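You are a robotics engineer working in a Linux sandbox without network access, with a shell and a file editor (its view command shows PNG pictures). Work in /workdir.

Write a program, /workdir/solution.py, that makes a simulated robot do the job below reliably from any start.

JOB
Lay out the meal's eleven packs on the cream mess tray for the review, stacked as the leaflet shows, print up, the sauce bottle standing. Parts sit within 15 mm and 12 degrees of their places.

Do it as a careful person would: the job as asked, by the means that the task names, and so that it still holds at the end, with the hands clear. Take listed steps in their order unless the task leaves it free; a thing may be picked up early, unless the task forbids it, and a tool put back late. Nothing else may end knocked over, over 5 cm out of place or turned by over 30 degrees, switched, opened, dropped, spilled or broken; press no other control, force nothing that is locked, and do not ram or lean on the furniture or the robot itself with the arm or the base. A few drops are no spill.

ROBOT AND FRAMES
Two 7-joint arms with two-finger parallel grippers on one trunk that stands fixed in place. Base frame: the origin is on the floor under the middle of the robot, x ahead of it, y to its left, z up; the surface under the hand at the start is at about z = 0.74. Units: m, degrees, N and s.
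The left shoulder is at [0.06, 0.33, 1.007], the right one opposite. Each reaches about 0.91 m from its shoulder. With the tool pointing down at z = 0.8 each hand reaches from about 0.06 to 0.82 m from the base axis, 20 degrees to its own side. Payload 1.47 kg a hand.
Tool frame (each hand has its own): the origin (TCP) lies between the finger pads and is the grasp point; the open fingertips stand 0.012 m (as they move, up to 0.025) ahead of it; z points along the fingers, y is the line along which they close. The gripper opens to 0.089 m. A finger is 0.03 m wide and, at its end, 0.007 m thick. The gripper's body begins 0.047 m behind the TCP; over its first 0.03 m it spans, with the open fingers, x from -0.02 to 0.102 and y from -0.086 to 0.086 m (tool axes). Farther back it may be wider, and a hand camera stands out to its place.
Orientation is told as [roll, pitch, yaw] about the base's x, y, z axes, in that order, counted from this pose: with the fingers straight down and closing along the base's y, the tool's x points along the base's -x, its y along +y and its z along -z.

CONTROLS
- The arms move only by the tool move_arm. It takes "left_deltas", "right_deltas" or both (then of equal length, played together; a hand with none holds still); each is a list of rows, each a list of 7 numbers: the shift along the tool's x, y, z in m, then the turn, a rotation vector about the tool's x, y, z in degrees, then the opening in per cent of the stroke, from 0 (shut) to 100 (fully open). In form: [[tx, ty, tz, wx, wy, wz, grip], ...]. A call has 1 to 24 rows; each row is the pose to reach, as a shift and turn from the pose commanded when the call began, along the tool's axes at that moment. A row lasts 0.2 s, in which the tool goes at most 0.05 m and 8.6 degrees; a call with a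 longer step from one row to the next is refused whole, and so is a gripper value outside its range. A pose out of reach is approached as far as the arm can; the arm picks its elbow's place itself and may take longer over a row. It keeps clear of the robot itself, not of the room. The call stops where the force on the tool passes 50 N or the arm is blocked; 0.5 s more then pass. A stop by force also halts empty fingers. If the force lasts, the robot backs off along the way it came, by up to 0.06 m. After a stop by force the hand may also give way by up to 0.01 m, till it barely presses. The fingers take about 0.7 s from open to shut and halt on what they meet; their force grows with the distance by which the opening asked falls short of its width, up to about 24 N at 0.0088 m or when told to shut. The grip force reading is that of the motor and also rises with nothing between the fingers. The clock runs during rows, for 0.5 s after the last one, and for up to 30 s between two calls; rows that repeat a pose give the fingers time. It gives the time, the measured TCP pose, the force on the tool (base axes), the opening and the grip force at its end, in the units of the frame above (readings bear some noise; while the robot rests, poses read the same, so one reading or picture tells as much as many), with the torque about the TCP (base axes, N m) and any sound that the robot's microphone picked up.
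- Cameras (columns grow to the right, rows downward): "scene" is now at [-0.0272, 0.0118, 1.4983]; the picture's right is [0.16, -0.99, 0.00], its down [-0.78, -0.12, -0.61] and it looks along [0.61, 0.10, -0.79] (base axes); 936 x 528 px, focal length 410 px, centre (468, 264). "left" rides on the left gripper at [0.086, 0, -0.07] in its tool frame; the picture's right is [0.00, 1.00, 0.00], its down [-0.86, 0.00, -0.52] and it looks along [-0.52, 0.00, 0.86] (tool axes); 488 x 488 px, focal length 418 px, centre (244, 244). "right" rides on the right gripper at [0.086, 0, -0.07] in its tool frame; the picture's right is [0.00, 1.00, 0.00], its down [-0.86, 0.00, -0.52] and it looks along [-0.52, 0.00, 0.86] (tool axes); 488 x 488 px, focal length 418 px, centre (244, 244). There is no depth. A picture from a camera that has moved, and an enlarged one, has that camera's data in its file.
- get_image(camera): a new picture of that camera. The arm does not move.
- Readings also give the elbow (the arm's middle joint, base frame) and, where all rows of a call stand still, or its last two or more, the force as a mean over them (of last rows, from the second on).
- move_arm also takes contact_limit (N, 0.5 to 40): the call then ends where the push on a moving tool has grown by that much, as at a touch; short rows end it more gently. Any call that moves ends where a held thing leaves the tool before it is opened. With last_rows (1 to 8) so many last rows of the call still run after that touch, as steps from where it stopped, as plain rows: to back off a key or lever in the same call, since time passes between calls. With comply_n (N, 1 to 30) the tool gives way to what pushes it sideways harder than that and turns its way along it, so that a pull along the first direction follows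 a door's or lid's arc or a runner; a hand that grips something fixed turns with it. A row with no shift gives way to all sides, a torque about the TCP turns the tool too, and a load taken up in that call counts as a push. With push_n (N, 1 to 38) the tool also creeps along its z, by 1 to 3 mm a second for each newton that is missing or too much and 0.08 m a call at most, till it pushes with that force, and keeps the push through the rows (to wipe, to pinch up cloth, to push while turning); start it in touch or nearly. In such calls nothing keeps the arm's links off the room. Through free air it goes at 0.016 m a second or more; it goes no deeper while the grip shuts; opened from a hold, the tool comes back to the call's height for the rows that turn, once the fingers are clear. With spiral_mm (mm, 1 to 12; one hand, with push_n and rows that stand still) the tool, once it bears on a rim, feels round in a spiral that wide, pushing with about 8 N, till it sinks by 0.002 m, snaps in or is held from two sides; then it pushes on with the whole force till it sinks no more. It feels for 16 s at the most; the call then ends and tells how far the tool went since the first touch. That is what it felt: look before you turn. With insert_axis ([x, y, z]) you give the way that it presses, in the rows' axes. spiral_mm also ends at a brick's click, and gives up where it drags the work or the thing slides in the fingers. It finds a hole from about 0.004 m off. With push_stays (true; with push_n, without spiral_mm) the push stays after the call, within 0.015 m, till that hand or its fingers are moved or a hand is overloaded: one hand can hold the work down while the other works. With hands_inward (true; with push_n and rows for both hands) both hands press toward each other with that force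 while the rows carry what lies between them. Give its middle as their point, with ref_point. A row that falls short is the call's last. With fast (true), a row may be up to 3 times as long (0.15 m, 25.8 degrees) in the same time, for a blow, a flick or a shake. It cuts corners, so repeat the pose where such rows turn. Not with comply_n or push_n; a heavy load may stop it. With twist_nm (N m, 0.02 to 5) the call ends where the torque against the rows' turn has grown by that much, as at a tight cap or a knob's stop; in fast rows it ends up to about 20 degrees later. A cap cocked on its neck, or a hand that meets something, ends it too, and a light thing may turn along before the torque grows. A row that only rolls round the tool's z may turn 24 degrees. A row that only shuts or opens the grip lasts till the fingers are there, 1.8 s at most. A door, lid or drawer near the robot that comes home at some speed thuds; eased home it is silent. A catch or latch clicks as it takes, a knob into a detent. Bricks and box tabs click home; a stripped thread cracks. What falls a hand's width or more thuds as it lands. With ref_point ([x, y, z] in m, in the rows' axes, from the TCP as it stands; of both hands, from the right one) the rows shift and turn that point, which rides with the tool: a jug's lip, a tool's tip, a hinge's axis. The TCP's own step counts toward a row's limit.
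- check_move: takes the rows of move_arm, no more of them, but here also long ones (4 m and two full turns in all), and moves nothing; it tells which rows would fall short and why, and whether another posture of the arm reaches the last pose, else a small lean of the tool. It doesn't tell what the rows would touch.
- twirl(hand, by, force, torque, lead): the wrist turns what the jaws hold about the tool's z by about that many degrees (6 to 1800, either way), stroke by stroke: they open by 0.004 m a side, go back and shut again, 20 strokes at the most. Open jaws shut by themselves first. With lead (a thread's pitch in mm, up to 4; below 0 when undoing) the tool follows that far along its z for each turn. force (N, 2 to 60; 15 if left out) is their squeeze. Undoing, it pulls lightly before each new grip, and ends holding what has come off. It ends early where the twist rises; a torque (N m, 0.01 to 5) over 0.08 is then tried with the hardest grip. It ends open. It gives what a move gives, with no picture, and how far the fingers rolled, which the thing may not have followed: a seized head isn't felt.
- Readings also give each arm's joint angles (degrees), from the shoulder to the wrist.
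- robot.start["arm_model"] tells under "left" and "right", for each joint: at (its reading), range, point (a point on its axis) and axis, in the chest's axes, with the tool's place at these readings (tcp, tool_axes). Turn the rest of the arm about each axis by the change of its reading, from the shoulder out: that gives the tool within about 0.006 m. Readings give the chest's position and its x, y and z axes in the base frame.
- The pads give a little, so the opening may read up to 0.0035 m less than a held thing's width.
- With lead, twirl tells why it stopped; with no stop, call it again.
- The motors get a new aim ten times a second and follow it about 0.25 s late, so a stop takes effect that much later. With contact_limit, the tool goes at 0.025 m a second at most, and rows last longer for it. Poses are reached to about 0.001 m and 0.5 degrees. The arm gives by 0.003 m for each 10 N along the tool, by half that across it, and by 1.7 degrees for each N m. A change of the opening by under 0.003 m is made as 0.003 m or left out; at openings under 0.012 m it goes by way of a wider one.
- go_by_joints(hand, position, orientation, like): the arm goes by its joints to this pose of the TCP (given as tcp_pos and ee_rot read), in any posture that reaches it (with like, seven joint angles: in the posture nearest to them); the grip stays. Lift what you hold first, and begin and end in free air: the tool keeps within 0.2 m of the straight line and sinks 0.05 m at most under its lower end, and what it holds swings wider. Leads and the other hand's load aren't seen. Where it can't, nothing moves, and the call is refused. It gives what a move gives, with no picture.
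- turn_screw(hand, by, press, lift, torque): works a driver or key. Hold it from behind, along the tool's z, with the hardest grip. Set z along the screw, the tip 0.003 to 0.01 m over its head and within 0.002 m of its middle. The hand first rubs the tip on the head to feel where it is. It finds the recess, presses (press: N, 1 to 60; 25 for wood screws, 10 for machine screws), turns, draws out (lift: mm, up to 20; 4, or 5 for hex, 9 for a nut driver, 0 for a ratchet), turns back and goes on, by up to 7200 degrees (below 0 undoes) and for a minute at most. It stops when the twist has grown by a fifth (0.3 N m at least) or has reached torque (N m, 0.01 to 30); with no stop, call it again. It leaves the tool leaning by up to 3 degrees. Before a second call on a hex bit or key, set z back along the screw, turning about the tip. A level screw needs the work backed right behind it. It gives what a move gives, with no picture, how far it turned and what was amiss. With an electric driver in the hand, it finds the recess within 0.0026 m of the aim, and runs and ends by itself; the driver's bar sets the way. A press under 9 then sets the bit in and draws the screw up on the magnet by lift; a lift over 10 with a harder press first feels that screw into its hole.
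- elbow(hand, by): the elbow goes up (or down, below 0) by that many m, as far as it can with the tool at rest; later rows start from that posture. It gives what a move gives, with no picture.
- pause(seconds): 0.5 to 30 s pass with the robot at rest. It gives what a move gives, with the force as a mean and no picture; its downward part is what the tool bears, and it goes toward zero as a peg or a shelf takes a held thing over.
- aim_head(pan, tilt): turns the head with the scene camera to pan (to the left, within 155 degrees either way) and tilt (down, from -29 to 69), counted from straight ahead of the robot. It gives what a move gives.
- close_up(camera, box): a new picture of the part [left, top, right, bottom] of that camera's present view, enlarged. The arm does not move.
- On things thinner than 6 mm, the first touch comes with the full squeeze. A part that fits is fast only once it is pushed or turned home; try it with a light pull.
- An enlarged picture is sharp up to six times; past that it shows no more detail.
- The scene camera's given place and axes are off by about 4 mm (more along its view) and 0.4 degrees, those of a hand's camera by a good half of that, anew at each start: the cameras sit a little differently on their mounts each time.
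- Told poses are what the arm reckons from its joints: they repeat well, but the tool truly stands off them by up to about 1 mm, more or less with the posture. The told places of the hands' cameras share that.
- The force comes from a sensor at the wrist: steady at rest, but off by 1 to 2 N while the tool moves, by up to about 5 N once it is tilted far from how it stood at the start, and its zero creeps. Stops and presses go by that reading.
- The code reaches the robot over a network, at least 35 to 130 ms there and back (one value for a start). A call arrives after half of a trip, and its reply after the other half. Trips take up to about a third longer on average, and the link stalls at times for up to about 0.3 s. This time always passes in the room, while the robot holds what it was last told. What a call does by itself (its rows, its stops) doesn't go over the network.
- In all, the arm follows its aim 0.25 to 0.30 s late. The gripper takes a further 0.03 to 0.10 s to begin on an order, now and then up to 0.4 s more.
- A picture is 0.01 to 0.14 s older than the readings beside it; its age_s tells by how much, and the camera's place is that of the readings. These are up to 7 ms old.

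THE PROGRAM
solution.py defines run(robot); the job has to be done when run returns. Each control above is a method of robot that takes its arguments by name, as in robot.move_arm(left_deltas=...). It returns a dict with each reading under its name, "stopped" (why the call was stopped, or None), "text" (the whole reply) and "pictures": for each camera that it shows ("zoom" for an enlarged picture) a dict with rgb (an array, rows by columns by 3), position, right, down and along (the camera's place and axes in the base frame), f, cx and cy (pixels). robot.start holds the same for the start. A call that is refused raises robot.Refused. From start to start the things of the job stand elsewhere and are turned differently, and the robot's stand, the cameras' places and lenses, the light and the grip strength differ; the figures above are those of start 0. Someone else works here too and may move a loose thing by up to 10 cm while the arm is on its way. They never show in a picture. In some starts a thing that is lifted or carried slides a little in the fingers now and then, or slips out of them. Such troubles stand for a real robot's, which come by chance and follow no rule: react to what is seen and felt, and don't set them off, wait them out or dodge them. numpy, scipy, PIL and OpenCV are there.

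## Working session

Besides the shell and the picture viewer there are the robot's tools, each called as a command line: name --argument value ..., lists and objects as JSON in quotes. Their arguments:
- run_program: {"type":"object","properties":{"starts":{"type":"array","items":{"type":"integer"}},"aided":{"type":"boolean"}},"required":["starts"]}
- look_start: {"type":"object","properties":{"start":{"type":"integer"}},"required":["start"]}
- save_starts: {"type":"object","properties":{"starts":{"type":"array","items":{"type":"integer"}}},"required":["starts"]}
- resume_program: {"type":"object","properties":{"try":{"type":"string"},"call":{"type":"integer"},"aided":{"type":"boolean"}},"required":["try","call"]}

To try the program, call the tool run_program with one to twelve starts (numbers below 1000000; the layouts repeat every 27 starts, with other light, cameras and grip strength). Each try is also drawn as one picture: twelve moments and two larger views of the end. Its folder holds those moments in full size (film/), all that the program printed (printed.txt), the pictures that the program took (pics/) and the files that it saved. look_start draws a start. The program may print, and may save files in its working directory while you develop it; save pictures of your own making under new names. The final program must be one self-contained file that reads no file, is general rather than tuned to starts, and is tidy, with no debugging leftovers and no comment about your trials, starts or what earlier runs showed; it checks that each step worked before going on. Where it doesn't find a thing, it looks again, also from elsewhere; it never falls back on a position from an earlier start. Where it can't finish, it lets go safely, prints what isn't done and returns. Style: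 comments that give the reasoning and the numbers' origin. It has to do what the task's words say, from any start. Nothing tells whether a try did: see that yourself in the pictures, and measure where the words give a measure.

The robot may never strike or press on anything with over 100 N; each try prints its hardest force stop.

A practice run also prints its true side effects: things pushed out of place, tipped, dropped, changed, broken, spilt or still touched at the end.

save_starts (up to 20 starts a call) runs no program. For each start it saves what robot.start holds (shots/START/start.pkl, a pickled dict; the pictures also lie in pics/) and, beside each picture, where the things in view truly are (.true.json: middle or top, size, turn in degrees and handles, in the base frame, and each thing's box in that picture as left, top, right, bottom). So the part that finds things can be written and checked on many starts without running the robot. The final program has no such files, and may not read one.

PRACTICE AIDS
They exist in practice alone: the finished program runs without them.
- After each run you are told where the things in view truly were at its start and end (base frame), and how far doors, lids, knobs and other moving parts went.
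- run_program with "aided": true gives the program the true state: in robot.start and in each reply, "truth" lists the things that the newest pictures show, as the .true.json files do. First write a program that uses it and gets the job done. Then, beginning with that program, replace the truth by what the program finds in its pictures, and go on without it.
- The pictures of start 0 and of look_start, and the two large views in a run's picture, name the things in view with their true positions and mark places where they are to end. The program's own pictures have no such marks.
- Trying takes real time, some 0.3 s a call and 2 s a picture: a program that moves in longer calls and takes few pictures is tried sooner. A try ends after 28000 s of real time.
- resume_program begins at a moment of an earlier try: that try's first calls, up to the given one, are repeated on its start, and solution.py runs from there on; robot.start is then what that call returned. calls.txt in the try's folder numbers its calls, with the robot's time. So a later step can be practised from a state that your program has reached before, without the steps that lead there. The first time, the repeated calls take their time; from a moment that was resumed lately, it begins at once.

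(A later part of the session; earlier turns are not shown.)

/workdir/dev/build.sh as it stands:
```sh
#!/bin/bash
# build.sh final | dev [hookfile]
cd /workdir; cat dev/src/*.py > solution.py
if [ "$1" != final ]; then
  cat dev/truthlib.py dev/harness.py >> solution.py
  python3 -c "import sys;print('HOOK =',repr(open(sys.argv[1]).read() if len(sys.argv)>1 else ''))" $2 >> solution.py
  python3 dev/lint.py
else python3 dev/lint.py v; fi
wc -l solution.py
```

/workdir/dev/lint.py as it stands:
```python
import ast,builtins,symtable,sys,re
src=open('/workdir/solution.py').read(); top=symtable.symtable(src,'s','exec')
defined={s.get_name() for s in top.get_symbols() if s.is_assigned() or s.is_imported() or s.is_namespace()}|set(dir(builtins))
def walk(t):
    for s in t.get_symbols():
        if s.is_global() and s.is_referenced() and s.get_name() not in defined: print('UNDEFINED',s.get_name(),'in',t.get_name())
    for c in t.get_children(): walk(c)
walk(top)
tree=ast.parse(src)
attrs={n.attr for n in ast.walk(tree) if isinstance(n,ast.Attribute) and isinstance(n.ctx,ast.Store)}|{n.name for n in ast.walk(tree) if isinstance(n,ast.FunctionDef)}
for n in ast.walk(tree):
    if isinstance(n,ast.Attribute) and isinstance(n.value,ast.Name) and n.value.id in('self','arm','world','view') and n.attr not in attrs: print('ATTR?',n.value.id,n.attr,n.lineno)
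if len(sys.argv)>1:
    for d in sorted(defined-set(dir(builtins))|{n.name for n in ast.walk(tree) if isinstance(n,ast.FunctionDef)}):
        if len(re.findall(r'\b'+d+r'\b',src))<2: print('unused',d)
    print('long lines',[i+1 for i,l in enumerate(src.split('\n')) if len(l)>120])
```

```bash
cd /workdir/dev; cat src/e_plan.py
```

```text
# ---------------------------------------------------------------------------------------------
# Planning grips and put-downs
# ---------------------------------------------------------------------------------------------

# tool: the tool's pose in the pack's frame; width: the most that the pack measures between the
# fingers; opening: that of the fingers on their way in; cost: how awkward it is.
Grip = namedtuple("Grip", "cost tool width opening")
# fetch: the hand's poses from its stand-off to the grip and the lift; put: those at the goal.
Plan = namedtuple("Plan", "cost arm grip fetch goal put")
Lowering = namedtuple("Lowering", "cost touch down out opening")
BITE = 0.003          # the TCP this far inside a pack's edge puts 28 mm of the pads on it
STAND_OFF = 0.060     # the last look: the fingertips are still above even the bottle's cap
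OUT_OF_SLOT = 0.050   # the racks' walls stand 38 mm over their floor
LEANS = (0, 15, -15, 28, -28, 40, -40, 50, -50, 60, -60, 70, -70)


def backed(T, by):
    return T @ pose((0, 0, -by))


def way_in(T):
    """The poses by which the hand comes to a grip: along its fingers, the last 15 mm upright."""
    over = moved(T, Z * 0.015)
    return [backed(over, STAND_OFF - 0.015), over, T]


def edge_grips(name):
    """Pinches on the faces of a standing pack, at its upper edge. In a far rack the tool has to
    lean in the pack's plane, or take it nearer to one end."""
    length, width, thick = PACKS[name].size
    for side, skew, along in itertools.product((1, -1), (0, 12, -12, 25, -25, 38, -38), (0, 0.2, -0.2)):
        R = np.array([np.cross(side * Z, X), side * Z, X]).T
        tool = pose((BITE - length / 2, along * width, 0)) @ turn(Z, skew) @ pose(R=R)
        yield Grip(abs(skew) / 15 + 8 * abs(along), tool, thick, thick + 0.022)


def letting_go(grip):
    """The opening at which the fingers leave a pack that they have set down."""
    return min(grip.opening, grip.width + 0.011)


def leaning(yaw, lean, opening, height, short=0.0):
    """The tool leaning about its line of closing, with the fingers' lowest part at a height over a
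    pack's middle. Their tips are square, so from about 35 degrees on that part is a corner."""
    sin, cos = np.sin(np.radians(lean)), np.cos(np.radians(lean))
    corner = FINGER_WIDTH / 2 * cos * np.clip(lean / 35, -1, 1)
    tips = pose((short * np.sign(lean) - corner, 0, height + FINGER_WIDTH / 2 * abs(sin)))
    return backed(turn(Z, yaw) @ tips @ turn(Y, lean) @ pose(R=TOOL_DOWN), tip_ahead(opening))


def side_grips(name, askew=0):
    """Grips on the sides of a pack that lies flat, or of the standing bottle. One that is askew may
    turn the pack as it shuts, so it serves only to bring the pack to a better spot."""
    size, bottle = PACKS[name].size, name == "bottle"
    for yaw, lean, short, spare in itertools.product(range(0, 360, 15), LEANS, (0, 0.25), (0.02, 0.011)):
        off = 0 if bottle else abs(wrap(yaw, 90))
        width, length = size[:2] if abs(wrap(yaw, 180)) > 45 else size[1::-1]
        width = width / np.cos(np.radians(off)) + FINGER_WIDTH * np.tan(np.radians(off))
        if off <= askew and width < STROKE - 0.004 and (lean or not short):
            # The fingers end 2.5 mm over a pack's underside, and 12 mm over the bottle's, which
            # puts the pads on its body and keeps them off the tray's ribs.
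            tool = leaning(yaw, lean, width, (0.012 if bottle else 0.0025) - size[2] / 2, short * length)
            cost = (lean / 28) ** 2 + width / 0.06 + (width > length + 0.001) + off / 15 + 5 * short + (spare < 0.02)
            yield Grip(cost, tool, width, min(STROKE, width + spare))


def top_grips(name):
    """Both fingertips set well apart on a pack's top, which lets them slide it and turn it."""
    size = PACKS[name].size
    span = max(0.012, min(size[:2]) - 0.04)
    for yaw, lean in itertools.product(range(0, 360, 30), LEANS[:9]):
        yield Grip((lean / 28) ** 2, leaning(yaw, lean, span, size[2] / 2), span, span)


def lowering(name, goal, tool, boxes):
    """The gentlest free way to lay a pinched pack flat, or None.

    The hand is too thick to hold a pack level just over the tray. So the pack's far edge is set
    down first, at a slope; the fingers part; the lower one, on which the near edge now rests, sinks
    almost to the support and is drawn out. At 45 degrees the pad (friction near 1) then neither
    pushes nor drags the pack. Where a rack stands behind the hand, the finger has to be steeper.
    """
    length, _, thick = PACKS[name].size
    opening = thick + 0.026
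    edge = pose((-length / 2, 0, -thick / 2))
    finger = pose((0, 0, (opening - thick) / 2)) @ tool @ pose((0, 0, tip_ahead(thick) - tip_ahead(opening)))
    overlap = length / 2 + carry(tool, Z * tip_ahead(thick))[0]
    support = goal[2, 3] - thick / 2
    balls = hand_balls(opening)
    # A plump pouch skids off the finger and stops just beyond its tip. In a well the far wall
    # catches it; on top of the stack the fingertip has to stay over the place of its near edge.
    skids = name in ("cake", "raisins", "sundries")

    def sloped(slope, ahead):
        rad = np.radians(slope)
        return goal @ pose((ahead, 0, length / 2 * np.sin(rad) + thick / 2 * (np.cos(rad) - 1))) @ turn(Y, slope)

    def under(slope, ahead, steep, lap):
        return sloped(slope, ahead) @ edge @ turn(Y, steep - slope) @ inv(edge) @ pose((lap - overlap, 0, 0)) @ finger

    options = [((steep - 45) / 12 + (first - 45) / 20 + spare / 0.008 + (25 - flatter) / 50, first, steep, spare, flatter)
               for first in (45, 55) for steep in (45, 51, 57, 63, 69, 75) if steep >= first
               for spare in (0, 0.008, 0.018) for flatter in (25, 0)]
    for cost, first, steep, spare, flatter in sorted(options):
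        # The far edge lands 12 mm short of its place, safely on the support, and slides the rest.
        rad = np.radians(first)
        ahead = (0.005 if skids else length / 2 * (1 - np.cos(rad))) + thick / 2 * np.sin(rad) - 0.012
        lap = min(0.012, overlap)
        lowest = (carry(under(0, 0, steep, lap), balls[:, :3])[:, 2] - balls[:, 3]).min()
        last = np.degrees(np.arcsin(min(0.7, (max(support, TRAY_RIM) + 0.003 + spare - lowest) / length)))
        down = [under(*values) for values in np.linspace((first - 4, ahead, first, overlap), (last, 0, steep, lap), 8)]
        way = goal[:3, :3] @ carry(turn(Y, steep - flatter), -X)
        out = [moved(down[-1], way * by) for by in np.arange(0.005, 0.026, 0.005)]
        out += [moved(out[-1], Z * by) for by in (0.02, 0.045, 0.07)]
        touch = sloped(first, ahead) @ tool
        if room_round([touch] + down + out, balls, boxes).min() > 0.002:
            return Lowering(cost, touch, down[1:], out, opening)
    return None


def strain_of(arm, ways, opening, boxes):
    """The worst strain along each way (lists of as many poses); 9 where the hand would touch."""
    ways = np.asarray(ways)
    strain = arm.strain(ways).max(1)
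    near = np.flatnonzero(strain <= 1.1)
    if len(near):
        gaps = arm.gaps(ways[near].reshape(-1, 4, 4), hand_balls(opening), boxes)
        strain[near[gaps.reshape(len(near), -1).min(1) < 0.001]] = 9
    return strain


def taking(arms, at, grips, boxes, lift):
    """The grips that an arm can take on a pack, as plans that lack a goal, the best first."""
    plans = []
    for opening, alike in itertools.groupby(sorted(grips, key=lambda grip: grip.opening), lambda grip: grip.opening):
        alike = list(alike)
        ways = [way_in(at @ grip.tool) + [moved(at @ grip.tool, Z * lift)] for grip in alike]
        for arm in arms:
            plans += [Plan(grip.cost + 2 * strain ** 2 + wrung(arm, way[2]), arm, grip, way, None, None)
                      for grip, way, strain in zip(alike, ways, strain_of(arm, ways, opening, boxes)) if strain <= 1.1]
    return sorted(plans, key=lambda plan: plan.cost)


def wrung(arm, T):
    """A cost for the last joint, which is in mid range when the hand's camera faces outward."""
    out = T[:3, 3] - arm.shoulder
    return 0.5 * (wrap(twist_of(T[:3, :3] @ TOOL_DOWN) + 180 - np.degrees(np.arctan2(out[1], out[0]))) / 180) ** 4


def best_first(plans, goals, finish):
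    """Whole plans in the order of their cost. finish gives the poses at the goal and what they add."""
    ready = []
    for plan in plans:
        while ready and ready[0].cost <= plan.cost:
            yield ready.pop(0)
        for goal in goals:
            cost, put = finish(plan, goal)
            if put:
                ready.append(plan._replace(cost=plan.cost + cost + wrung(plan.arm, put[1]), goal=goal, put=put))
        ready.sort(key=lambda plan: plan.cost)
    yield from ready


def laying(plans, name, goals, boxes):
    """The plans by which a pinched pack can be laid on one of the goals."""
    def finish(plan, goal):
        # A quick look at the reach saves the search for a free way.
        near = plan.arm.strain(goal @ turn(Y, 45) @ moved(plan.grip.tool, -0.015 * X)) < 2
        way = near and lowering(name, goal, plan.grip.tool, boxes)
        put = way and [moved(way.touch, Z * 0.04), way.touch, way.down[-1], way.out[-1]]
        strain = strain_of(plan.arm, [put], plan.grip.width, boxes)[0] if way else 9
        return (way.cost + 2 * strain ** 2, put) if strain <= 1.1 else (0, None)
    return best_first(plans, goals, finish)


def setting(plans, goals, boxes):
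    """The plans by which a pack can be set on one of the goals as it is held."""
    def finish(plan, goal):
        put = way_in(goal @ plan.grip.tool)
        strain = strain_of(plan.arm, [put], letting_go(plan.grip), boxes)[0]
        return (2 * strain ** 2, put) if strain <= 1.1 else (0, None)
    return best_first(plans, goals, finish)


def turned_goals(world, name):
    return [world.goal(name) @ turn(Z, yaw) for yaw in range(0, 360, 30 if name == "bottle" else 180)]


def free_spots(world, name):
    """Poses on the bare table, within easy reach of both hands, where a pack can wait. The table's
    near edge lies 0.56 m before the leaflet's foot."""
    nearest = max(0.36, world.at["leaflet"][0, 3] - 0.47)
    spots = np.array([(x, y, TABLE + 0.015) for x in nearest + np.arange(0, 0.25, 0.03) for y in np.arange(-0.3, 0.5, 0.03)])
    room = distances(spots, world.boxes(without=(name,))[1:]) - max(PACKS[name].size[:2]) / 2
    order = np.argsort(np.linalg.norm(spots[:, :2] - (0.40, 0.05), axis=1) + 6 * np.maximum(0.07 - room, 0))
    return [level(*spots[i, :2], TABLE + PACKS[name].size[2] / 2, yaw) for i in order[:1] for yaw in range(0, 360, 30)]
```

```bash
cd /workdir/dev; cat src/f_job.py; cat harness.py
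```

```text
# ---------------------------------------------------------------------------------------------
# Doing the job
# ---------------------------------------------------------------------------------------------

# A pack is left alone within GOOD of its place. One that has been seen so, or that four tries
# haven't got there, may be FAIR. The job's own limits are 15 mm and 12 degrees.
GOOD = (0.007, 5.0)
FAIR = (0.011, 9.0)
TRIES = 9


class Moved(Setback):
    """The hand's own camera has found the pack somewhat elsewhere, which calls for a new plan."""


class Job:
    def __init__(self, robot):
        self.robot, self.world = robot, World()
        self.arms = [Arm(robot, "left"), Arm(robot, "right")]
        self.eyes = Eyes(robot, self.world)
        self.taken = None  # while a pack is held: the hand's pose where it was gripped
        self.tries, self.accepted, self.failed = dict.fromkeys(PACKS, 0), set(), []

    def stand_back(self):
        """Take both hands out of the scene camera's view and out of each other's way."""
        for arm in self.arms:
            home = pose((0.32, 0.56 * arm.sign, 1.04)) @ turn(Z, 180 + 20 * arm.sign) @ pose(R=TOOL_DOWN)
            for rise in (0, 0.05, 0.05):
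                if apart(arm.aim, home)[0] > 0.01:
                    try:
                        if rise:
                            arm.go([moved(arm.aim, Z * rise)], contact_limit=10)
                        arm.travel([home], self.world.boxes(open_wells=True))
                    except Setback as setback:
                        print(f"{arm.side} hand: {setback}")

    def from_above(self, arm, point):
        """A view of a point from 0.42 m over it, which takes in the whole tray; None if the arm
        can't get there. For far points the camera stays nearer and looks outward."""
        boxes, out = self.world.boxes(), point - arm.shoulder
        for tilt in (0, 12, 24, 36):
            camera = level(*point, np.degrees(np.arctan2(out[1], out[0]))) @ turn(Y, -tilt) @ pose(Z * 0.42, np.array([-Y, -X, -Z]).T)
            T = camera @ inv(HAND_CAMERA)
            if arm.strain(T) < 0.8:
                try:
                    arm.travel([T], boxes)
                    return self.eyes.hand_view(arm)
                except Setback:
                    continue
        return None

    def search(self, names):
        """Look for what the enlarged view doesn't show: in the whole view, then with the hands."""
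        def lacking():
            return any(name not in self.world.at for name in names)

        if lacking():
            self.eyes.find_missing(self.eyes.view("scene"))
        for x, y in itertools.product((0.72, 0.48), (0.42, 0.12, -0.12, -0.42)):
            if lacking():
                view = self.from_above(self.arms[y < 0], np.array([x, y, TABLE]))
                self.stand_back()
                if view:
                    self.eyes.find_missing(view)

    def calibrate(self):
        """Measure the tray with both hands. That also gives their cameras the table's tint."""
        trays = []
        for arm in self.arms:
            view = self.from_above(arm, self.world.at["tray"][:3, 3])
            self.stand_back()
            T, outline = view.tray(self.world.at["tray"]) if view else (None, 0)
            if outline > 0.6 and apart(T, self.world.at["tray"])[0] < 0.03:
                trays.append(T)
        if trays:
            self.eyes.calibrate(trays)

    def rehearse(self, name, plan, carried):
        """Whether the arm's joints allow a plan, with free ways to the pack and on to its goal."""
        world, arm, grip = self.world, plan.arm, plan.grip
        fetch = arm.postures(plan.fetch)
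        if fetch is None or arm.postures(plan.put) is None:
            return False
        load = np.r_[hand_balls(grip.width), load_balls(PACKS[name].size, grip.tool)]
        return bool(arm.route(arm.aim, arm.joints, plan.fetch, hand_balls(grip.opening), world.boxes())
                    and (not carried or arm.route(plan.fetch[-1], fetch[-1], plan.put, load, world.boxes(without=(name,)))))

    def reach_for(self, name, plan):
        """Bring the open fingers to just over their grip, which is given, after a last look."""
        world, arm, planned = self.world, plan.arm, self.world.at[name]
        arm.set_opening(plan.grip.opening)
        arm.travel(plan.fetch, world.boxes())
        if not self.eyes.look_closely(arm, name):
            del world.at[name]
            raise Setback("it isn't where it was")
        distance, angle = apart(planned, world.at[name])
        if distance > 0.014 or angle > 8:
            raise Moved("it has been moved")
        arm.go(way_in(world.at[name] @ plan.grip.tool)[:2], step=0.02, contact_limit=4)
        return world.at[name] @ plan.grip.tool

    def take(self, name, plan):
        """Grip a pack. If the fingers don't shut to its width, they leave it as it is."""
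        arm, grip = plan.arm, plan.grip
        tool = self.reach_for(name, plan)
        if arm.feel(tool, 3.0) and apart(arm.pose, tool)[0] > 0.003:
            raise Setback("the fingers met something")
        arm.set_opening(0.0)
        if not 0.004 < arm.width < grip.width + 0.004:
            arm.set_opening(grip.opening)
            raise Setback("the grip missed")
        self.taken = arm.aim

    def fetch(self, name, plan):
        """Take a pack and bring it to over its goal, which is given: it may have moved with the tray."""
        world, arm, tray = self.world, plan.arm, self.world.at["tray"]
        self.take(name, plan)
        width = arm.width
        arm.go([moved(arm.aim, plan.fetch[3][:3, 3] - plan.fetch[2][:3, 3])], step=0.012)
        if arm.width > width - 0.003:
            arm.travel(plan.put, world.boxes(without=(name,)), load_balls(PACKS[name].size, plan.grip.tool))
        if arm.width <= width - 0.003:
            raise Setback("it slipped out of the fingers")
        if apart(plan.goal, world.goal(name))[0] > 0.02:
            return plan.goal
        self.eyes.watch_tray()
        return world.at["tray"] @ inv(tray) @ plan.goal

    def come_over(self, name, arm, tool, goal):
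        """Bring the held pack the last bit of the way; a longer way needs a path of its own."""
        if apart(arm.aim, goal)[0] > 0.05:
            arm.travel([goal], self.world.boxes(without=(name,)), load_balls(PACKS[name].size, tool))
        else:
            arm.go([goal], step=0.015)

    def lay(self, name, plan):
        """Take a pack from its rack and lay it flat."""
        world, arm = self.world, plan.arm
        goal, tool = self.fetch(name, plan), plan.grip.tool
        way = lowering(name, goal, tool, world.boxes(without=(name,)))
        if way is None:
            raise Setback("no room to lay it down")
        self.come_over(name, arm, tool, moved(way.touch, Z * 0.02))
        arm.feel(moved(way.touch, -Z * 0.010))
        arm.set_opening(way.opening)
        world.at[name], self.taken = goal, None
        arm.go(way.down + way.out, step=0.02)

    def set_down(self, name, plan):
        """Take a pack by its sides and set it on its goal."""
        arm = plan.arm
        goal, tool = self.fetch(name, plan), plan.grip.tool
        self.come_over(name, arm, tool, moved(goal @ tool, Z * 0.015))
        arm.feel(moved(goal @ tool, -Z * 0.006), 1.5, step=0.003)
        arm.set_opening(letting_go(plan.grip))
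        self.world.at[name], self.taken = goal, None
        arm.go(way_in(arm.aim)[1::-1], step=0.015)

    def back_off(self, name, plan):
        """After a setback: put a pack that is still held back where it was, and get clear."""
        arm, taken, self.taken = plan.arm, self.taken, None
        if taken is not None and arm.width > 0.004:
            try:
                above = moved(taken, plan.fetch[3][:3, 3] - plan.fetch[2][:3, 3])
                if apart(arm.aim, taken)[0] > apart(above, taken)[0] + 0.003:
                    arm.travel([above], self.world.boxes(without=(name,)), load_balls(PACKS[name].size, plan.grip.tool))
                arm.feel(taken)
            except Setback:
                arm.feel(moved(arm.aim, Z * (TABLE + 0.02 - arm.aim[2, 3])))
            arm.set_opening(plan.grip.opening)
        if taken is not None:
            del self.world.at[name]
        if arm.gaps([arm.aim], hand_balls(arm.width), self.world.boxes())[0] < 0.02 or taken is not None:
            arm.play(through([arm.aim] + way_in(arm.aim)[1::-1]))

    def slide(self, name, plan):
        """Press the fingertips on a pack and slide it home. They hold it better than what it lies
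        on does (friction near 1 against 0.33), and that in turn lies firmer on its own support."""
        world, arm = self.world, plan.arm
        motion = plan.goal @ inv(world.at[name])  # as the scene camera, which sees the tray too, has it
        tool = self.reach_for(name, plan)
        if not arm.feel(moved(tool, -Z * 0.008), 3.0, step=0.002):
            raise Setback("the fingertips found nothing")
        goal = motion @ tool
        goal[2, 3] = arm.aim[2, 3]
        arm.play(between(arm.aim, goal, step=0.003, step_angle=2), push_n=4)
        world.at[name] = plan.goal
        arm.go(way_in(arm.aim)[1::-1], step=0.015)

    def from_rack(self, name):
        """Moves for a standing pack as (action, plans), the most direct first."""
        world, boxes, goals = self.world, self.world.boxes(without=(name,)), turned_goals(self.world, name)
        pinches = taking(self.arms, world.at[name], edge_grips(name), boxes, OUT_OF_SLOT)
        yield self.lay, laying(pinches, name, goals, boxes)
        if min(PACKS[name].size[:2]) < STROKE - 0.004:
            yield self.lay, laying(pinches, name, free_spots(world, name), boxes)

    def from_flat(self, name):
        """Moves for a pack that lies print up as (action, plans), the most direct first."""
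        world, at = self.world, self.world.at[name]
        boxes, goals = world.boxes(without=(name,), open_wells=True), turned_goals(world, name)
        if min(PACKS[name].size[:2]) > 0.07 and world.error(name)[0] < 0.05:
            goal = min(goals, key=lambda goal: apart(goal, at)[1])
            yield self.slide, setting(taking(self.arms, at, top_grips(name), boxes, 0.03), [goal], boxes)
        grips = taking(self.arms, at, side_grips(name), boxes, 0.03)
        yield self.set_down, setting(grips, goals, boxes)
        # Where the fingers have no room beside its place, the pack is let go from the rim's height.
        yield self.set_down, setting(grips[:40], [moved(goal, Z * 0.014) for goal in goals], boxes)
        for graze in (0, 0.007):
            boxes = world.boxes(without=(name,), open_wells=True, graze=graze)
            yield self.set_down, setting(taking(self.arms, at, side_grips(name, 30), boxes, 0.03), free_spots(world, name), boxes)

    def next_move(self, name):
        """The best move that the arms can make. One like those that have failed is the last resort."""
        world, last_resort = self.world, None
        for action, plans in self.from_rack(name) if world.standing(name) else self.from_flat(name):
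            for plan in itertools.islice(plans, 16):
                failed = any(arm is plan.arm and np.less(apart(grip, plan.fetch[2]), (0.015, 14)).all()
                             for arm, grip in self.failed)
                if not (failed and last_resort) and self.rehearse(name, plan, action != self.slide):
                    if not failed:
                        return action, plan
                    last_resort = action, plan
        return last_resort

    def in_place(self, name, limits):
        return name in self.world.at and np.less_equal(self.world.error(name), limits).all()

    def next_pack(self):
        """The first pack in the leaflet's order that needs work and can have it: what it is to lie
        on is there, and nothing lies on it yet."""
        for name, pack in PACKS.items():
            if self.in_place(name, FAIR if name in self.accepted or self.tries[name] >= 4 else GOOD):
                self.accepted.add(name)
            elif (self.tries[name] < TRIES and all(self.in_place(below, (0.02, 15)) for below in pack.on)
                  and not any(name in PACKS[above].on and self.in_place(above, (0.03, 90)) for above in PACKS)):
                return name
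        return None

    def work_on(self, name):
        """Make one move with a pack and see what came of it."""
        self.tries[name] += 1
        self.accepted.discard(name)
        self.search([name])
        move = name in self.world.at and self.next_move(name)
        if not move:
            # One more look, from above, may show it to lie otherwise than it seemed to.
            self.tries[name] += TRIES // 2
            self.world.at.pop(name, None)
            return self.eyes.survey()
        action, plan = move
        try:
            action(name, plan)
        except Moved:
            return self.stand_back()
        except (Setback, self.robot.Refused) as setback:
            print(f"{name}: {setback}")
            self.failed.append((plan.arm, plan.fetch[2]))
            self.back_off(name, plan)
        self.stand_back()
        self.eyes.survey(name)

    def run(self):
        self.stand_back()
        self.eyes.begin()
        self.eyes.survey()
        self.search(THINGS)
        if "tray" not in self.world.at:
            return print("Not done: the tray wasn't found, so no pack is laid out.")
        self.calibrate()
        for name in iter(self.next_pack, None):
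            self.work_on(name)
        undone = [name for name in PACKS if not self.in_place(name, (0.015, 12))]
        print(f"Not done: {', '.join(undone)}." if undone else "All eleven packs are seen in their places.")


def run(robot):
    Job(robot).run()

# ======================= development harness (not part of the solution) =======================
import pickle, time, traceback
class Tap:
    """Counts calls, keeps the truth that came with each picture."""
    def __init__(s, robot):
        s.r = robot; s.start = robot.start; s.Refused = robot.Refused; s.n = 0; s.truth = None; s.shots = []; s.tag = ''; s.time = 0
        s.log = open('log.txt', 'w'); s.world = None; s.spent = {}; s.t0 = time.time(); s.last = robot.start
    def __getattr__(s, k):
        def call(**kw):
            s.n += 1
            t0 = time.time()
            try: o = getattr(s.r, k)(**kw)
            except s.Refused as e: s.note(f'  REFUSED {k} {str(e)[:100]}'); raise
            s.spent[k] = s.spent.get(k, 0) + time.time() - t0; s.time = o.get('time', s.time)
            if o.get('pictures'):
                s.truth = o.get('truth')
                for c, p in o['pictures'].items():
                    s.shots.append(dict(n=s.n, cam=c, of=kw.get('camera'), tag=s.tag, truth=s.truth, at=dict(s.world.at), shift=s.job.eyes.shift.copy(), white=dict(s.job.eyes.white),
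                                        hands={h: (s.last[h + '_tcp_pos'], s.last[h + '_ee_rot'], s.last[h + '_grip_width']) for h in ('left', 'right')}))
            if k == 'go_by_joints':
                s.last = o; h = kw['hand']; s.note(f"  swing {h[0]} -> {o[h + '_tcp_pos']} {o[h + '_ee_rot']} w{o[h + '_grip_width']} j {[round(v) for v in o[h + '_joint angles']]} off {np.abs(np.subtract(o[h + '_joint angles'], kw['like'])).max():.0f} {o['stopped'] or ''}")
            if k == 'move_arm':
                s.last = o; h = 'left' if 'left_deltas' in kw else 'right'
                s.note(f"  move {h[0]} {len(kw[h + '_deltas'])} {({a: b for a, b in kw.items() if 'deltas' not in a} or '')} -> {o[h + '_tcp_pos']} {o[h + '_ee_rot']} F{o[h + '_force']} w{o[h + '_grip_width']} j {[round(v) for v in o[h + '_joint angles']]} {o['stopped'] or ''} {o.get('sound') or ''}")
            extra = [l for l in o['text'].split('\n') if 'sound' in l or 'heard' in l]
            if extra: s.note('    ' + ' '.join(extra)[:200])
            return o
        return call
    def note(s, t):
        s.log.write(f'{s.n} t{s.time} {t}\n'); s.log.flush()
def off_by(n, T, U):
    o = inv(T) @ U; tilt = np.degrees(np.arccos(np.clip(o[2, 2], -1, 1)))
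    return np.linalg.norm(o[:3, 3]) * 1e3, tilt if n == 'bottle' else apart(T, U)[1] if n not in PACKS or abs(T[2, 2]) < .5 else max(tilt, abs(wrap(yaw_of(o), 180)))
def run(robot):
    tap = Tap(robot); job = Job(tap); tap.world = job.world; tap.job = job; brief = []; true = {}
    def wrapped(k):
        f = getattr(job, k)
        def g(name, plan, *a):
            tap.tag = k + ' ' + name
            tap.note(f'{k} {name} {plan.arm.side} cost {plan.cost:.1f} grip {plan.grip.cost:.1f} width {plan.grip.width:.3f}')
            brief.append(f'{name[:3]}:{k[:3]}')
            try: return f(name, plan, *a)
            except Setback as e:
                tap.note(f'SETBACK {e}'); brief.append('!'); raise
        setattr(job, k, g)
    for k in ACTIONS: wrapped(k)
    def compare(names):
        if not tap.truth: return
        true.update(from_truth(tap.truth, true))
        for n in names:
            if n in true and n != 'leaflet':
                if n not in job.world.at: tap.note('LOST ' + n); brief.append('lost-' + n); continue
                d, a = off_by(n, true[n], job.world.at[n])
                if d > 12 or a > 7: tap.note('MISSEEN %s %.0f/%.0f' % (n, d, a)); brief.append('mis-%s%.0f/%.0f' % (n[:3], d, a))
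    survey, closely = job.eyes.survey, job.eyes.look_closely
    def surveyed(*a, **k):
        r = survey(*a, **k); n = tap.tag.split()[-1] if tap.tag else None
        compare([n] if n else [*RACKS, 'tray', 'matches', 'mints', 'jam', 'bottle'])
        if n and n in job.world.at:
            o = inv(job.world.goal(n)) @ job.world.at[n]
            t = '(%.0f %.0f/%.0f)' % (*(o[:2, 3] * 1e3), job.world.error(n)[1]); u = ''
            if n in true:
                w = World(); w.at = true; o = inv(w.goal(n)) @ true[n]; u = ' true (%.0f %.0f %.0f/%.0f)' % (*(o[:3, 3] * 1e3), w.error(n)[1])
            tap.note('RESULT ' + n + t + u)
            if not job.in_place(n, GOOD): brief.append(t)
        return r
    def looked(arm, name):
        r = closely(arm, name); compare([name]); return r
    job.eyes.survey, job.eyes.look_closely = surveyed, looked
    exec(HOOK, globals(), dict(job=job, tap=tap))
    try: job.run()
    except Exception: print(traceback.format_exc()[-700:])
    tap.note('SPENT %s total %.0f' % ({k: round(v) for k, v in tap.spent.items()}, time.time() - tap.t0))
    pickle.dump(tap.shots, open('shots.pkl', 'wb'))
    line = ' '.join(brief); tap.note('BRIEF ' + line)
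    for w in ('cra:lay', 'sac:lay', 'ste:lay', 'hea:lay', 'cak:lay', 'rai:lay', 'sun:lay', 'mat:set', 'min:set', 'jam:set', 'bot:set'): line = line.replace(w, w[:3])
    print(line)
ACTIONS = ('lay', 'set_down', 'slide')
```

```bash
cd /workdir; dev/build.sh dev; ls runs | tail -5
```

```text
1489 solution.py
019_start88
019_start91
019_start93
019_start94
019_start96
```

run_program --starts '[97,98,99,102,103,104,105,106,107,121]' --aided true

```text
start 97: the program ran to its end; ended at 430 s after 235 calls; force stops 0; side effects: none; picture: runs/020_start97/film.png
truly, at the start (base frame, m): mess tray middle [0.599, -0.057, 0.749], turned -5.0 degrees; stew carton middle [0.622, -0.401, 0.809], turned -62.0 degrees; heater sleeve middle [0.6, -0.359, 0.806], turned -62.0 degrees; raisin pouch middle [0.606, -0.249, 0.802], turned -62.0 degrees; cake pouch middle [0.504, -0.304, 0.802], turned -62.0 degrees; sundries pack middle [0.577, -0.318, 0.798], turned -62.0 degrees; cracker pouch middle [0.695, 0.274, 0.791], turned -95.0 degrees; jam pouch middle [0.488, 0.377, 0.748], turned -162.0 degrees; mint roll middle [0.765, 0.333, 0.749], turned -177.0 degrees; orange drink sachet middle [0.691, 0.227, 0.787], turned -95.0 degrees; match box middle [0.548, 0.135, 0.748], turned 26.0 degrees; mini sauce bottle middle [0.692, 0.115, 0.772], turned -6.0 degrees; pouch rack middle [0.588, -0.339, 0.764], turned -61.0 degrees; pouch rack middle [0.693, 0.251, 0.764], turned -95.0 degrees
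truly, at the end (base frame, m): mess tray middle [0.599, -0.057, 0.749], turned -5.0 degrees; stew carton middle [0.7, -0.064, 0.753], turned 175.0 degrees; heater sleeve middle [0.7, -0.065, 0.768], turned 175.0 degrees; raisin pouch middle [0.712, -0.018, 0.779], turned 175.0 degrees; cake pouch middle [0.699, -0.11, 0.779], turned 175.0 degrees; sundries pack middle [0.703, -0.066, 0.792], turned 174.0 degrees; cracker pouch middle [0.578, -0.051, 0.751], turned -5.0 degrees; jam pouch middle [0.578, -0.026, 0.767], turned 175.0 degrees; mint roll middle [0.573, -0.102, 0.768], turned 175.0 degrees; orange drink sachet middle [0.464, -0.09, 0.747], turned -5.0 degrees; match box middle [0.47, -0.091, 0.759], turned -5.0 degrees; mini sauce bottle middle [0.478, 0.017, 0.775], turned -10.0 degrees
All eleven packs are seen in their places.
cra sac ste hea cak rai sun (-7 1/1) sun:sli mat min jam bot

start 98: the program ran to its end; ended at 432 s after 251 calls; force stops 0; side effects: none; picture: runs/020_start98/film.png
truly, at the start (base frame, m): mess tray middle [0.658, -0.029, 0.749], turned -76.0 degrees; stew carton middle [0.683, -0.428, 0.809], turned -89.0 degrees; heater sleeve middle [0.682, -0.381, 0.806], turned -89.0 degrees; raisin pouch middle [0.738, -0.286, 0.802], turned -89.0 degrees; cake pouch middle [0.622, -0.289, 0.802], turned -89.0 degrees; sundries pack middle [0.681, -0.334, 0.798], turned -89.0 degrees; cracker pouch middle [0.659, 0.285, 0.791], turned -86.0 degrees; jam pouch middle [0.471, 0.252, 0.748], turned -155.0 degrees; mint roll middle [0.84, 0.272, 0.749], turned 77.0 degrees; orange drink sachet middle [0.662, 0.238, 0.787], turned -86.0 degrees; match box middle [0.644, 0.431, 0.748], turned -59.0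 degrees; mini sauce bottle middle [0.91, 0.301, 0.772], turned -73.0 degrees; pouch rack middle [0.66, 0.261, 0.764], turned -86.0 degrees
truly, at the end (base frame, m): mess tray middle [0.658, -0.03, 0.749], turned -76.0 degrees; stew carton middle [0.679, -0.125, 0.753], turned -76.0 degrees; heater sleeve middle [0.681, -0.131, 0.768], turned -76.0 degrees; raisin pouch middle [0.729, -0.122, 0.779], turned -77.0 degrees; cake pouch middle [0.637, -0.144, 0.779], turned 104.0 degrees; sundries pack middle [0.679, -0.132, 0.792], turned -77.0 degrees; cracker pouch middle [0.652, -0.006, 0.751], turned -76.0 degrees; jam pouch middle [0.681, 0.001, 0.767], turned -76.0 degrees; mint roll middle [0.607, -0.017, 0.768], turned 104.0 degrees; orange drink sachet middle [0.582, 0.087, 0.747], turned -76.0 degrees; match box middle [0.585, 0.085, 0.759], turned -76.0 degrees; mini sauce bottle middle [0.689, 0.11, 0.775], turned -89.0 degrees
All eleven packs are seen in their places.
mis-mat13/2 mis-min14/2 mis-bot15/0 cra sac ste hea (-11 -0/1) hea:sli cak (-9 9/1) cak:sli rai (11 -1/1) rai:sli sun (-19 5/2) sun:sli mat min jam bot

start 99: the program ran to its end; ended at 410 s after 247 calls; force stops 0; side effects: none; picture: runs/020_start99/film.png
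truly, at the start (base frame, m): mess tray middle [0.61, -0.059, 0.749], turned 22.0 degrees; stew carton middle [0.613, -0.464, 0.809], turned -75.0 degrees; heater sleeve middle [0.6, -0.419, 0.806], turned -75.0 degrees; raisin pouch middle [0.63, -0.313, 0.802], turned -75.0 degrees; cake pouch middle [0.519, -0.344, 0.802], turned -75.0 degrees; sundries pack middle [0.587, -0.374, 0.798], turned -75.0 degrees; cracker pouch middle [0.733, 0.211, 0.791], turned -85.0 degrees; jam pouch middle [0.632, 0.302, 0.748], turned -114.0 degrees; mint roll middle [0.721, 0.348, 0.749], turned 67.0 degrees; orange drink sachet middle [0.738, 0.165, 0.787], turned -85.0 degrees; match box middle [0.844, 0.339, 0.748], turned -58.0 degrees; mini sauce bottle middle [0.529, 0.405, 0.772], turned 149.0 degrees; pouch rack middle [0.594, -0.396, 0.764], turned -74.0 degrees; pouch rack middle [0.735, 0.188, 0.764], turned -85.0 degrees
truly, at the end (base frame, m): mess tray middle [0.611, -0.059, 0.749], turned 22.0 degrees; stew carton middle [0.712, -0.016, 0.753], turned -158.0 degrees; heater sleeve middle [0.707, -0.018, 0.768], turned -158.0 degrees; raisin pouch middle [0.693, 0.024, 0.779], turned -158.0 degrees; cake pouch middle [0.724, -0.062, 0.779], turned -158.0 degrees; sundries pack middle [0.707, -0.019, 0.792], turned -158.0 degrees; cracker pouch middle [0.591, -0.065, 0.751], turned 21.0 degrees; jam pouch middle [0.579, -0.041, 0.767], turned -158.0 degrees; mint roll middle [0.608, -0.111, 0.768], turned 22.0 degrees; orange drink sachet middle [0.512, -0.149, 0.747], turned 21.0 degrees; match box middle [0.51, -0.149, 0.759], turned -158.0 degrees; mini sauce bottle middle [0.47, -0.047, 0.775], turned 111.0 degrees; pouch rack middle [0.594, -0.396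, 0.764], turned -74.0 degrees
All eleven packs are seen in their places.
cra (7 3/0) cra:sli sac (6 3/0) sac:sli ste hea cak rai sun mat min jam bot

start 102: the program ran to its end; ended at 423 s after 242 calls; force stops 0; side effects: none; picture: runs/020_start102/film.png
truly, at the start (base frame, m): mess tray middle [0.623, -0.048, 0.749], turned -86.0 degrees; stew carton middle [0.548, -0.465, 0.809], turned -105.0 degrees; heater sleeve middle [0.559, -0.419, 0.806], turned -105.0 degrees; raisin pouch middle [0.639, -0.342, 0.802], turned -105.0 degrees; cake pouch middle [0.527, -0.314, 0.802], turned -105.0 degrees; sundries pack middle [0.571, -0.373, 0.798], turned -105.0 degrees; cracker pouch middle [0.635, 0.256, 0.791], turned -97.0 degrees; jam pouch middle [0.403, 0.271, 0.748], turned 139.0 degrees; mint roll middle [0.525, 0.44, 0.749], turned 152.0 degrees; orange drink sachet middle [0.629, 0.209, 0.787], turned -97.0 degrees; match box middle [0.814, 0.311, 0.748], turned 162.0 degrees; mini sauce bottle middle [0.787, 0.25, 0.772], turned -71.0 degrees; pouch rack middle [0.632, 0.232, 0.764], turned -97.0 degrees; pouch rack middle [0.565, -0.396, 0.764], turned -104.0 degrees
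truly, at the end (base frame, m): mess tray middle [0.623, -0.048, 0.749], turned -86.0 degrees; stew carton middle [0.633, -0.152, 0.753], turned -87.0 degrees; heater sleeve middle [0.631, -0.154, 0.768], turned -86.0 degrees; raisin pouch middle [0.676, -0.151, 0.779], turned -86.0 degrees; cake pouch middle [0.582, -0.159, 0.779], turned 93.0 degrees; sundries pack middle [0.627, -0.155, 0.792], turned -87.0 degrees; cracker pouch middle [0.621, -0.026, 0.751], turned -86.0 degrees; jam pouch middle [0.65, -0.022, 0.767], turned 94.0 degrees; mint roll middle [0.573, -0.027, 0.768], turned 94.0 degrees; orange drink sachet middle [0.57, 0.08, 0.747], turned -86.0 degrees; match box middle [0.57, 0.075, 0.759], turned 94.0 degrees; mini sauce bottle middle [0.676, 0.083, 0.775], turned -97.0 degrees; pouch rack middle [0.565, -0.396, 0.764], turned -104.0 degrees
All eleven packs are seen in their places.
cra sac ste hea cak (-13 -1/1) cak:sli rai (10 1/0) rai:sli sun (10 2/1) sun:sli mat min jam bot

start 103: the program ran to its end; ended at 435 s after 251 calls; force stops 0; side effects: none; picture: runs/020_start103/film.png
truly, at the start (base frame, m): mess tray middle [0.548, 0.124, 0.749], turned -6.0 degrees; stew carton middle [0.533, -0.248, 0.809], turned -108.0 degrees; heater sleeve middle [0.547, -0.203, 0.806], turned -108.0 degrees; raisin pouch middle [0.631, -0.131, 0.802], turned -108.0 degrees; cake pouch middle [0.52, -0.096, 0.802], turned -108.0 degrees; sundries pack middle [0.561, -0.158, 0.798], turned -108.0 degrees; cracker pouch middle [0.592, 0.354, 0.791], turned -89.0 degrees; jam pouch middle [0.534, 0.463, 0.748], turned 67.0 degrees; mint roll middle [0.565, 0.604, 0.749], turned 91.0 degrees; orange drink sachet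 middle [0.593, 0.307, 0.787], turned -89.0 degrees; match box middle [0.661, 0.461, 0.748], turned -151.0 degrees; mini sauce bottle middle [0.728, 0.296, 0.772], turned 173.0 degrees; pouch rack middle [0.592, 0.33, 0.764], turned -89.0 degrees; pouch rack middle [0.554, -0.181, 0.764], turned -107.0 degrees
truly, at the end (base frame, m): mess tray middle [0.548, 0.124, 0.749], turned -6.0 degrees; stew carton middle [0.652, 0.112, 0.753], turned 174.0 degrees; heater sleeve middle [0.651, 0.111, 0.768], turned 174.0 degrees; raisin pouch middle [0.66, 0.157, 0.779], turned 174.0 degrees; cake pouch middle [0.649, 0.066, 0.779], turned 174.0 degrees; sundries pack middle [0.653, 0.113, 0.792], turned 174.0 degrees; cracker pouch middle [0.531, 0.125, 0.751], turned -6.0 degrees; jam pouch middle [0.531, 0.153, 0.767], turned -6.0 degrees; mint roll middle [0.524, 0.075, 0.768], turned -6.0 degrees; orange drink sachet middle [0.416, 0.092, 0.747], turned 174.0 degrees; match box middle [0.421, 0.091, 0.759], turned 174.0 degrees; mini sauce bottle middle [0.43, 0.198, 0.775], turned 137.0 degrees
jam: the grip missed
All eleven packs are seen in their places.
mis-big18/1 mis-tra12/0 cra sac (8 2/0) sac:sli ste hea cak rai sun (-7 3/0) sun:sli mat min jam ! (36 299/73) jam bot

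start 104: the program ran to its end; ended at 461 s after 259 calls; force stops 0; side effects: none; picture: runs/020_start104/film.png
truly, at the start (base frame, m): mess tray middle [0.619, 0.102, 0.749], turned 95.0 degrees; stew carton middle [0.613, -0.332, 0.809], turned -109.0 degrees; heater sleeve middle [0.628, -0.287, 0.806], turned -109.0 degrees; raisin pouch middle [0.713, -0.216, 0.802], turned -109.0 degrees; cake pouch middle [0.603, -0.18, 0.802], turned -109.0 degrees; sundries pack middle [0.643, -0.243, 0.798], turned -109.0 degrees; cracker pouch middle [0.636, 0.434, 0.791], turned -107.0 degrees; jam pouch middle [0.819, 0.554, 0.748], turned -75.0 degrees; mint roll middle [0.371, 0.286, 0.749], turned -139.0 degrees; orange drink sachet middle [0.622, 0.389, 0.787], turned -107.0 degrees; match box middle [0.506, 0.599, 0.748], turned 90.0 degrees; mini sauce bottle middle [0.781, 0.379, 0.772], turned -84.0 degrees; pouch rack middle [0.629, 0.412, 0.764], turned -107.0 degrees
truly, at the end (base frame, m): mess tray middle [0.619, 0.102, 0.749], turned 95.0 degrees; stew carton middle [0.609, 0.206, 0.753], turned -86.0 degrees; heater sleeve middle [0.608, 0.204, 0.768], turned -86.0 degrees; raisin pouch middle [0.563, 0.204, 0.779], turned -85.0 degrees; cake pouch middle [0.657, 0.212, 0.779], turned -86.0 degrees; sundries pack middle [0.61, 0.208, 0.792], turned -86.0 degrees; cracker pouch middle [0.62, 0.079, 0.751], turned -85.0 degrees; jam pouch middle [0.592, 0.078, 0.767], turned -86.0 degrees; mint roll middle [0.667, 0.084, 0.768], turned 95.0 degrees; orange drink sachet middle [0.673, -0.02, 0.747], turned -85.0 degrees; match box middle [0.673, -0.02, 0.759], turned -85.0 degrees; mini sauce bottle middle [0.565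, -0.028, 0.775], turned -109.0 degrees; pouch rack middle [0.629, 0.412, 0.764], turned -107.0 degrees
matches: the grip missed
All eleven packs are seen in their places.
cra sac (7 -4/1) sac:sli ste hea cak (-9 2/1) cak:sli rai (-7 -3/1) rai:sli sun (-11 -0/0) sun:sli mat ! (629 44/1) mat min jam bot

start 105: the program ran to its end; ended at 467 s after 257 calls; force stops 0; side effects: none; picture: runs/020_start105/film.png
truly, at the start (base frame, m): mess tray middle [0.634, 0.044, 0.749], turned -1.0 degrees; stew carton middle [0.644, -0.3, 0.809], turned -92.0 degrees; heater sleeve middle [0.645, -0.253, 0.806], turned -92.0 degrees; raisin pouch middle [0.705, -0.16, 0.802], turned -92.0 degrees; cake pouch middle [0.589, -0.158, 0.802], turned -92.0 degrees; sundries pack middle [0.646, -0.206, 0.798], turned -92.0 degrees; cracker pouch middle [0.732, 0.335, 0.791], turned -91.0 degrees; jam pouch middle [0.816, 0.447, 0.748], turned -17.0 degrees; mint roll middle [0.574, 0.256, 0.749], turned -18.0 degrees; orange drink sachet middle [0.731, 0.288, 0.787], turned -91.0 degrees; match box middle [0.607, 0.418, 0.748], turned 162.0 degrees; mini sauce bottle middle [0.826, 0.195, 0.772], turned 136.0 degrees; pouch rack middle [0.731, 0.312, 0.764], turned -91.0 degrees
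truly, at the end (base frame, m): mess tray middle [0.634, 0.044, 0.749], turned -1.0 degrees; stew carton middle [0.736, 0.043, 0.753], turned 180.0 degrees; heater sleeve middle [0.74, 0.042, 0.768], turned 179.0 degrees; raisin pouch middle [0.734, 0.091, 0.779], turned 179.0 degrees; cake pouch middle [0.739, -0.005, 0.779], turned 179.0 degrees; sundries pack middle [0.738, 0.043, 0.792], turned 180.0 degrees; cracker pouch middle [0.615, 0.047, 0.751], turned -1.0 degrees; jam pouch middle [0.612, 0.072, 0.767], turned 179.0 degrees; mint roll middle [0.613, -0.003, 0.768], turned -1.0 degrees; orange drink sachet middle [0.504, 0.003, 0.747], turned -1.0 degrees; match box middle [0.508, 0.001, 0.759], turned 179.0 degrees; mini sauce bottle middle [0.509, 0.108, 0.775], turned 105.0 degrees
All eleven packs are seen in their places.
cra sac ste hea (-4 6/0) hea:sli cak (-9 11/1) cak:sli rai sun (-8 5/1) sun:sli mat min jam bot

start 106: the program ran to its end; ended at 399 s after 244 calls; force stops 0; side effects: none; picture: runs/020_start106/film.png
truly, at the start (base frame, m): mess tray middle [0.674, -0.007, 0.749], turned -90.0 degrees; stew carton middle [0.533, -0.406, 0.809], turned -106.0 degrees; heater sleeve middle [0.545, -0.36, 0.806], turned -106.0 degrees; raisin pouch middle [0.625, -0.284, 0.802], turned -106.0 degrees; cake pouch middle [0.513, -0.254, 0.802], turned -106.0 degrees; sundries pack middle [0.557, -0.315, 0.798], turned -106.0 degrees; cracker pouch middle [0.672, 0.309, 0.791], turned -75.0 degrees; jam pouch middle [0.513, 0.414, 0.748], turned -149.0 degrees; mint roll middle [0.889, 0.357, 0.749], turned -157.0 degrees; orange drink sachet middle [0.685, 0.264, 0.787], turned -75.0 degrees; match box middle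 [0.513, 0.186, 0.748], turned 155.0 degrees; mini sauce bottle middle [0.773, 0.436, 0.772], turned -40.0 degrees; pouch rack middle [0.551, -0.337, 0.764], turned -105.0 degrees
truly, at the end (base frame, m): mess tray middle [0.674, -0.007, 0.749], turned -90.0 degrees; stew carton middle [0.673, -0.113, 0.753], turned -90.0 degrees; heater sleeve middle [0.675, -0.11, 0.768], turned -90.0 degrees; raisin pouch middle [0.72, -0.116, 0.779], turned -90.0 degrees; cake pouch middle [0.624, -0.114, 0.779], turned -90.0 degrees; sundries pack middle [0.672, -0.113, 0.792], turned -90.0 degrees; cracker pouch middle [0.671, 0.015, 0.751], turned -91.0 degrees; jam pouch middle [0.701, 0.015, 0.767], turned -90.0 degrees; mint roll middle [0.628, 0.017, 0.768], turned 90.0 degrees; orange drink sachet middle [0.624, 0.121, 0.747], turned -90.0 degrees; match box middle [0.63, 0.122, 0.759], turned 90.0 degrees; mini sauce bottle middle [0.734, 0.12, 0.775], turned -70.0 degrees; pouch rack middle [0.551, -0.337, 0.764], turned -105.0 degrees
jam: the grip missed
All eleven packs are seen in their places.
mis-min14/1 cra (8 3/0) cra:sli sac (10 5/0) sac:sli ste hea cak (-7 2/1) cak:sli rai sun mat min jam ! (-418 -116/59) jam bot

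start 107: the program ran to its end; ended at 399 s after 227 calls; force stops 0; side effects: none; picture: runs/020_start107/film.png
truly, at the start (base frame, m): mess tray middle [0.574, 0.035, 0.749], turned -89.0 degrees; stew carton middle [0.655, -0.377, 0.809], turned -118.0 degrees; heater sleeve middle [0.676, -0.336, 0.806], turned -118.0 degrees; raisin pouch middle [0.77, -0.278, 0.802], turned -118.0 degrees; cake pouch middle [0.666, -0.225, 0.802], turned -118.0 degrees; sundries pack middle [0.697, -0.294, 0.798], turned -118.0 degrees; cracker pouch middle [0.711, 0.371, 0.791], turned -79.0 degrees; jam pouch middle [0.536, 0.313, 0.748], turned 165.0 degrees; mint roll middle [0.44, 0.303, 0.749], turned -115.0 degrees; orange drink sachet middle [0.72, 0.325, 0.787], turned -79.0 degrees; match box middle [0.725, 0.518, 0.748], turned 93.0 degrees; mini sauce bottle middle [0.714, 0.439, 0.772], turned 85.0 degrees; pouch rack middle [0.715, 0.348, 0.764], turned -79.0 degrees
truly, at the end (base frame, m): mess tray middle [0.574, 0.035, 0.749], turned -89.0 degrees; stew carton middle [0.575, -0.072, 0.753], turned -89.0 degrees; heater sleeve middle [0.575, -0.076, 0.768], turned -89.0 degrees; raisin pouch middle [0.622, -0.069, 0.779], turned -88.0 degrees; cake pouch middle [0.529, -0.072, 0.779], turned -89.0 degrees; sundries pack middle [0.575, -0.075, 0.792], turned -89.0 degrees; cracker pouch middle [0.572, 0.053, 0.751], turned -89.0 degrees; jam pouch middle [0.599, 0.056, 0.767], turned 91.0 degrees; mint roll middle [0.526, 0.057, 0.768], turned 92.0 degrees; orange drink sachet middle [0.522, 0.165, 0.747], turned -89.0 degrees; match box middle [0.527, 0.159, 0.759], turned -89.0 degrees; mini sauce bottle middle [0.63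, 0.162, 0.775], turned 56.0 degrees
All eleven packs are seen in their places.
cra sac ste hea cak (11 -3/1) cak:sli rai (9 -1/1) rai:sli sun mat min jam bot

start 121: the program ran to its end; ended at 376 s after 224 calls; force stops 0; side effects: none; picture: runs/020_start121/film.png
truly, at the start (base frame, m): mess tray middle [0.627, -0.055, 0.749], turned -84.0 degrees; stew carton middle [0.55, -0.45, 0.809], turned -94.0 degrees; heater sleeve middle [0.552, -0.403, 0.806], turned -93.0 degrees; raisin pouch middle [0.615, -0.312, 0.802], turned -94.0 degrees; cake pouch middle [0.499, -0.307, 0.802], turned -94.0 degrees; sundries pack middle [0.555, -0.356, 0.798], turned -94.0 degrees; cracker pouch middle [0.683, 0.258, 0.791], turned -98.0 degrees; jam pouch middle [0.557, 0.369, 0.748], turned 91.0 degrees; mint roll middle [0.372, 0.228, 0.749], turned 174.0 degrees; orange drink sachet middle [0.676, 0.212, 0.787], turned -98.0 degrees; match box middle [0.621, 0.44, 0.748], turned 28.0 degrees; mini sauce bottle middle [0.854, 0.25, 0.772], turned 127.0 degrees; pouch rack middle [0.679, 0.235, 0.764], turned -98.0 degrees; pouch rack middle [0.554, -0.38, 0.764], turned -93.0 degrees
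truly, at the end (base frame, m): mess tray middle [0.627, -0.055, 0.749], turned -84.0 degrees; stew carton middle [0.64, -0.16, 0.753], turned 96.0 degrees; heater sleeve middle [0.642, -0.158, 0.768], turned 97.0 degrees; raisin pouch middle [0.685, -0.16, 0.779], turned -84.0 degrees; cake pouch middle [0.59, -0.166, 0.779], turned 95.0 degrees; sundries pack middle [0.637, -0.163, 0.792], turned -83.0 degrees; cracker pouch middle [0.625, -0.039, 0.751], turned -84.0 degrees; jam pouch middle [0.654, -0.029, 0.767], turned 97.0 degrees; mint roll middle [0.577, -0.037, 0.768], turned 96.0 degrees; orange drink sachet middle [0.568, 0.064, 0.747], turned -84.0 degrees; match box middle [0.568, 0.066, 0.759], turned -84.0 degrees; mini sauce bottle middle [0.675, 0.078, 0.775], turned 103.0 degrees; pouch rack middle [0.554, -0.38, 0.764], turned -93.0 degrees
All eleven packs are seen in their places.
cra sac ste hea cak (-3 6/1) cak:sli rai sun mat min jam bot
```

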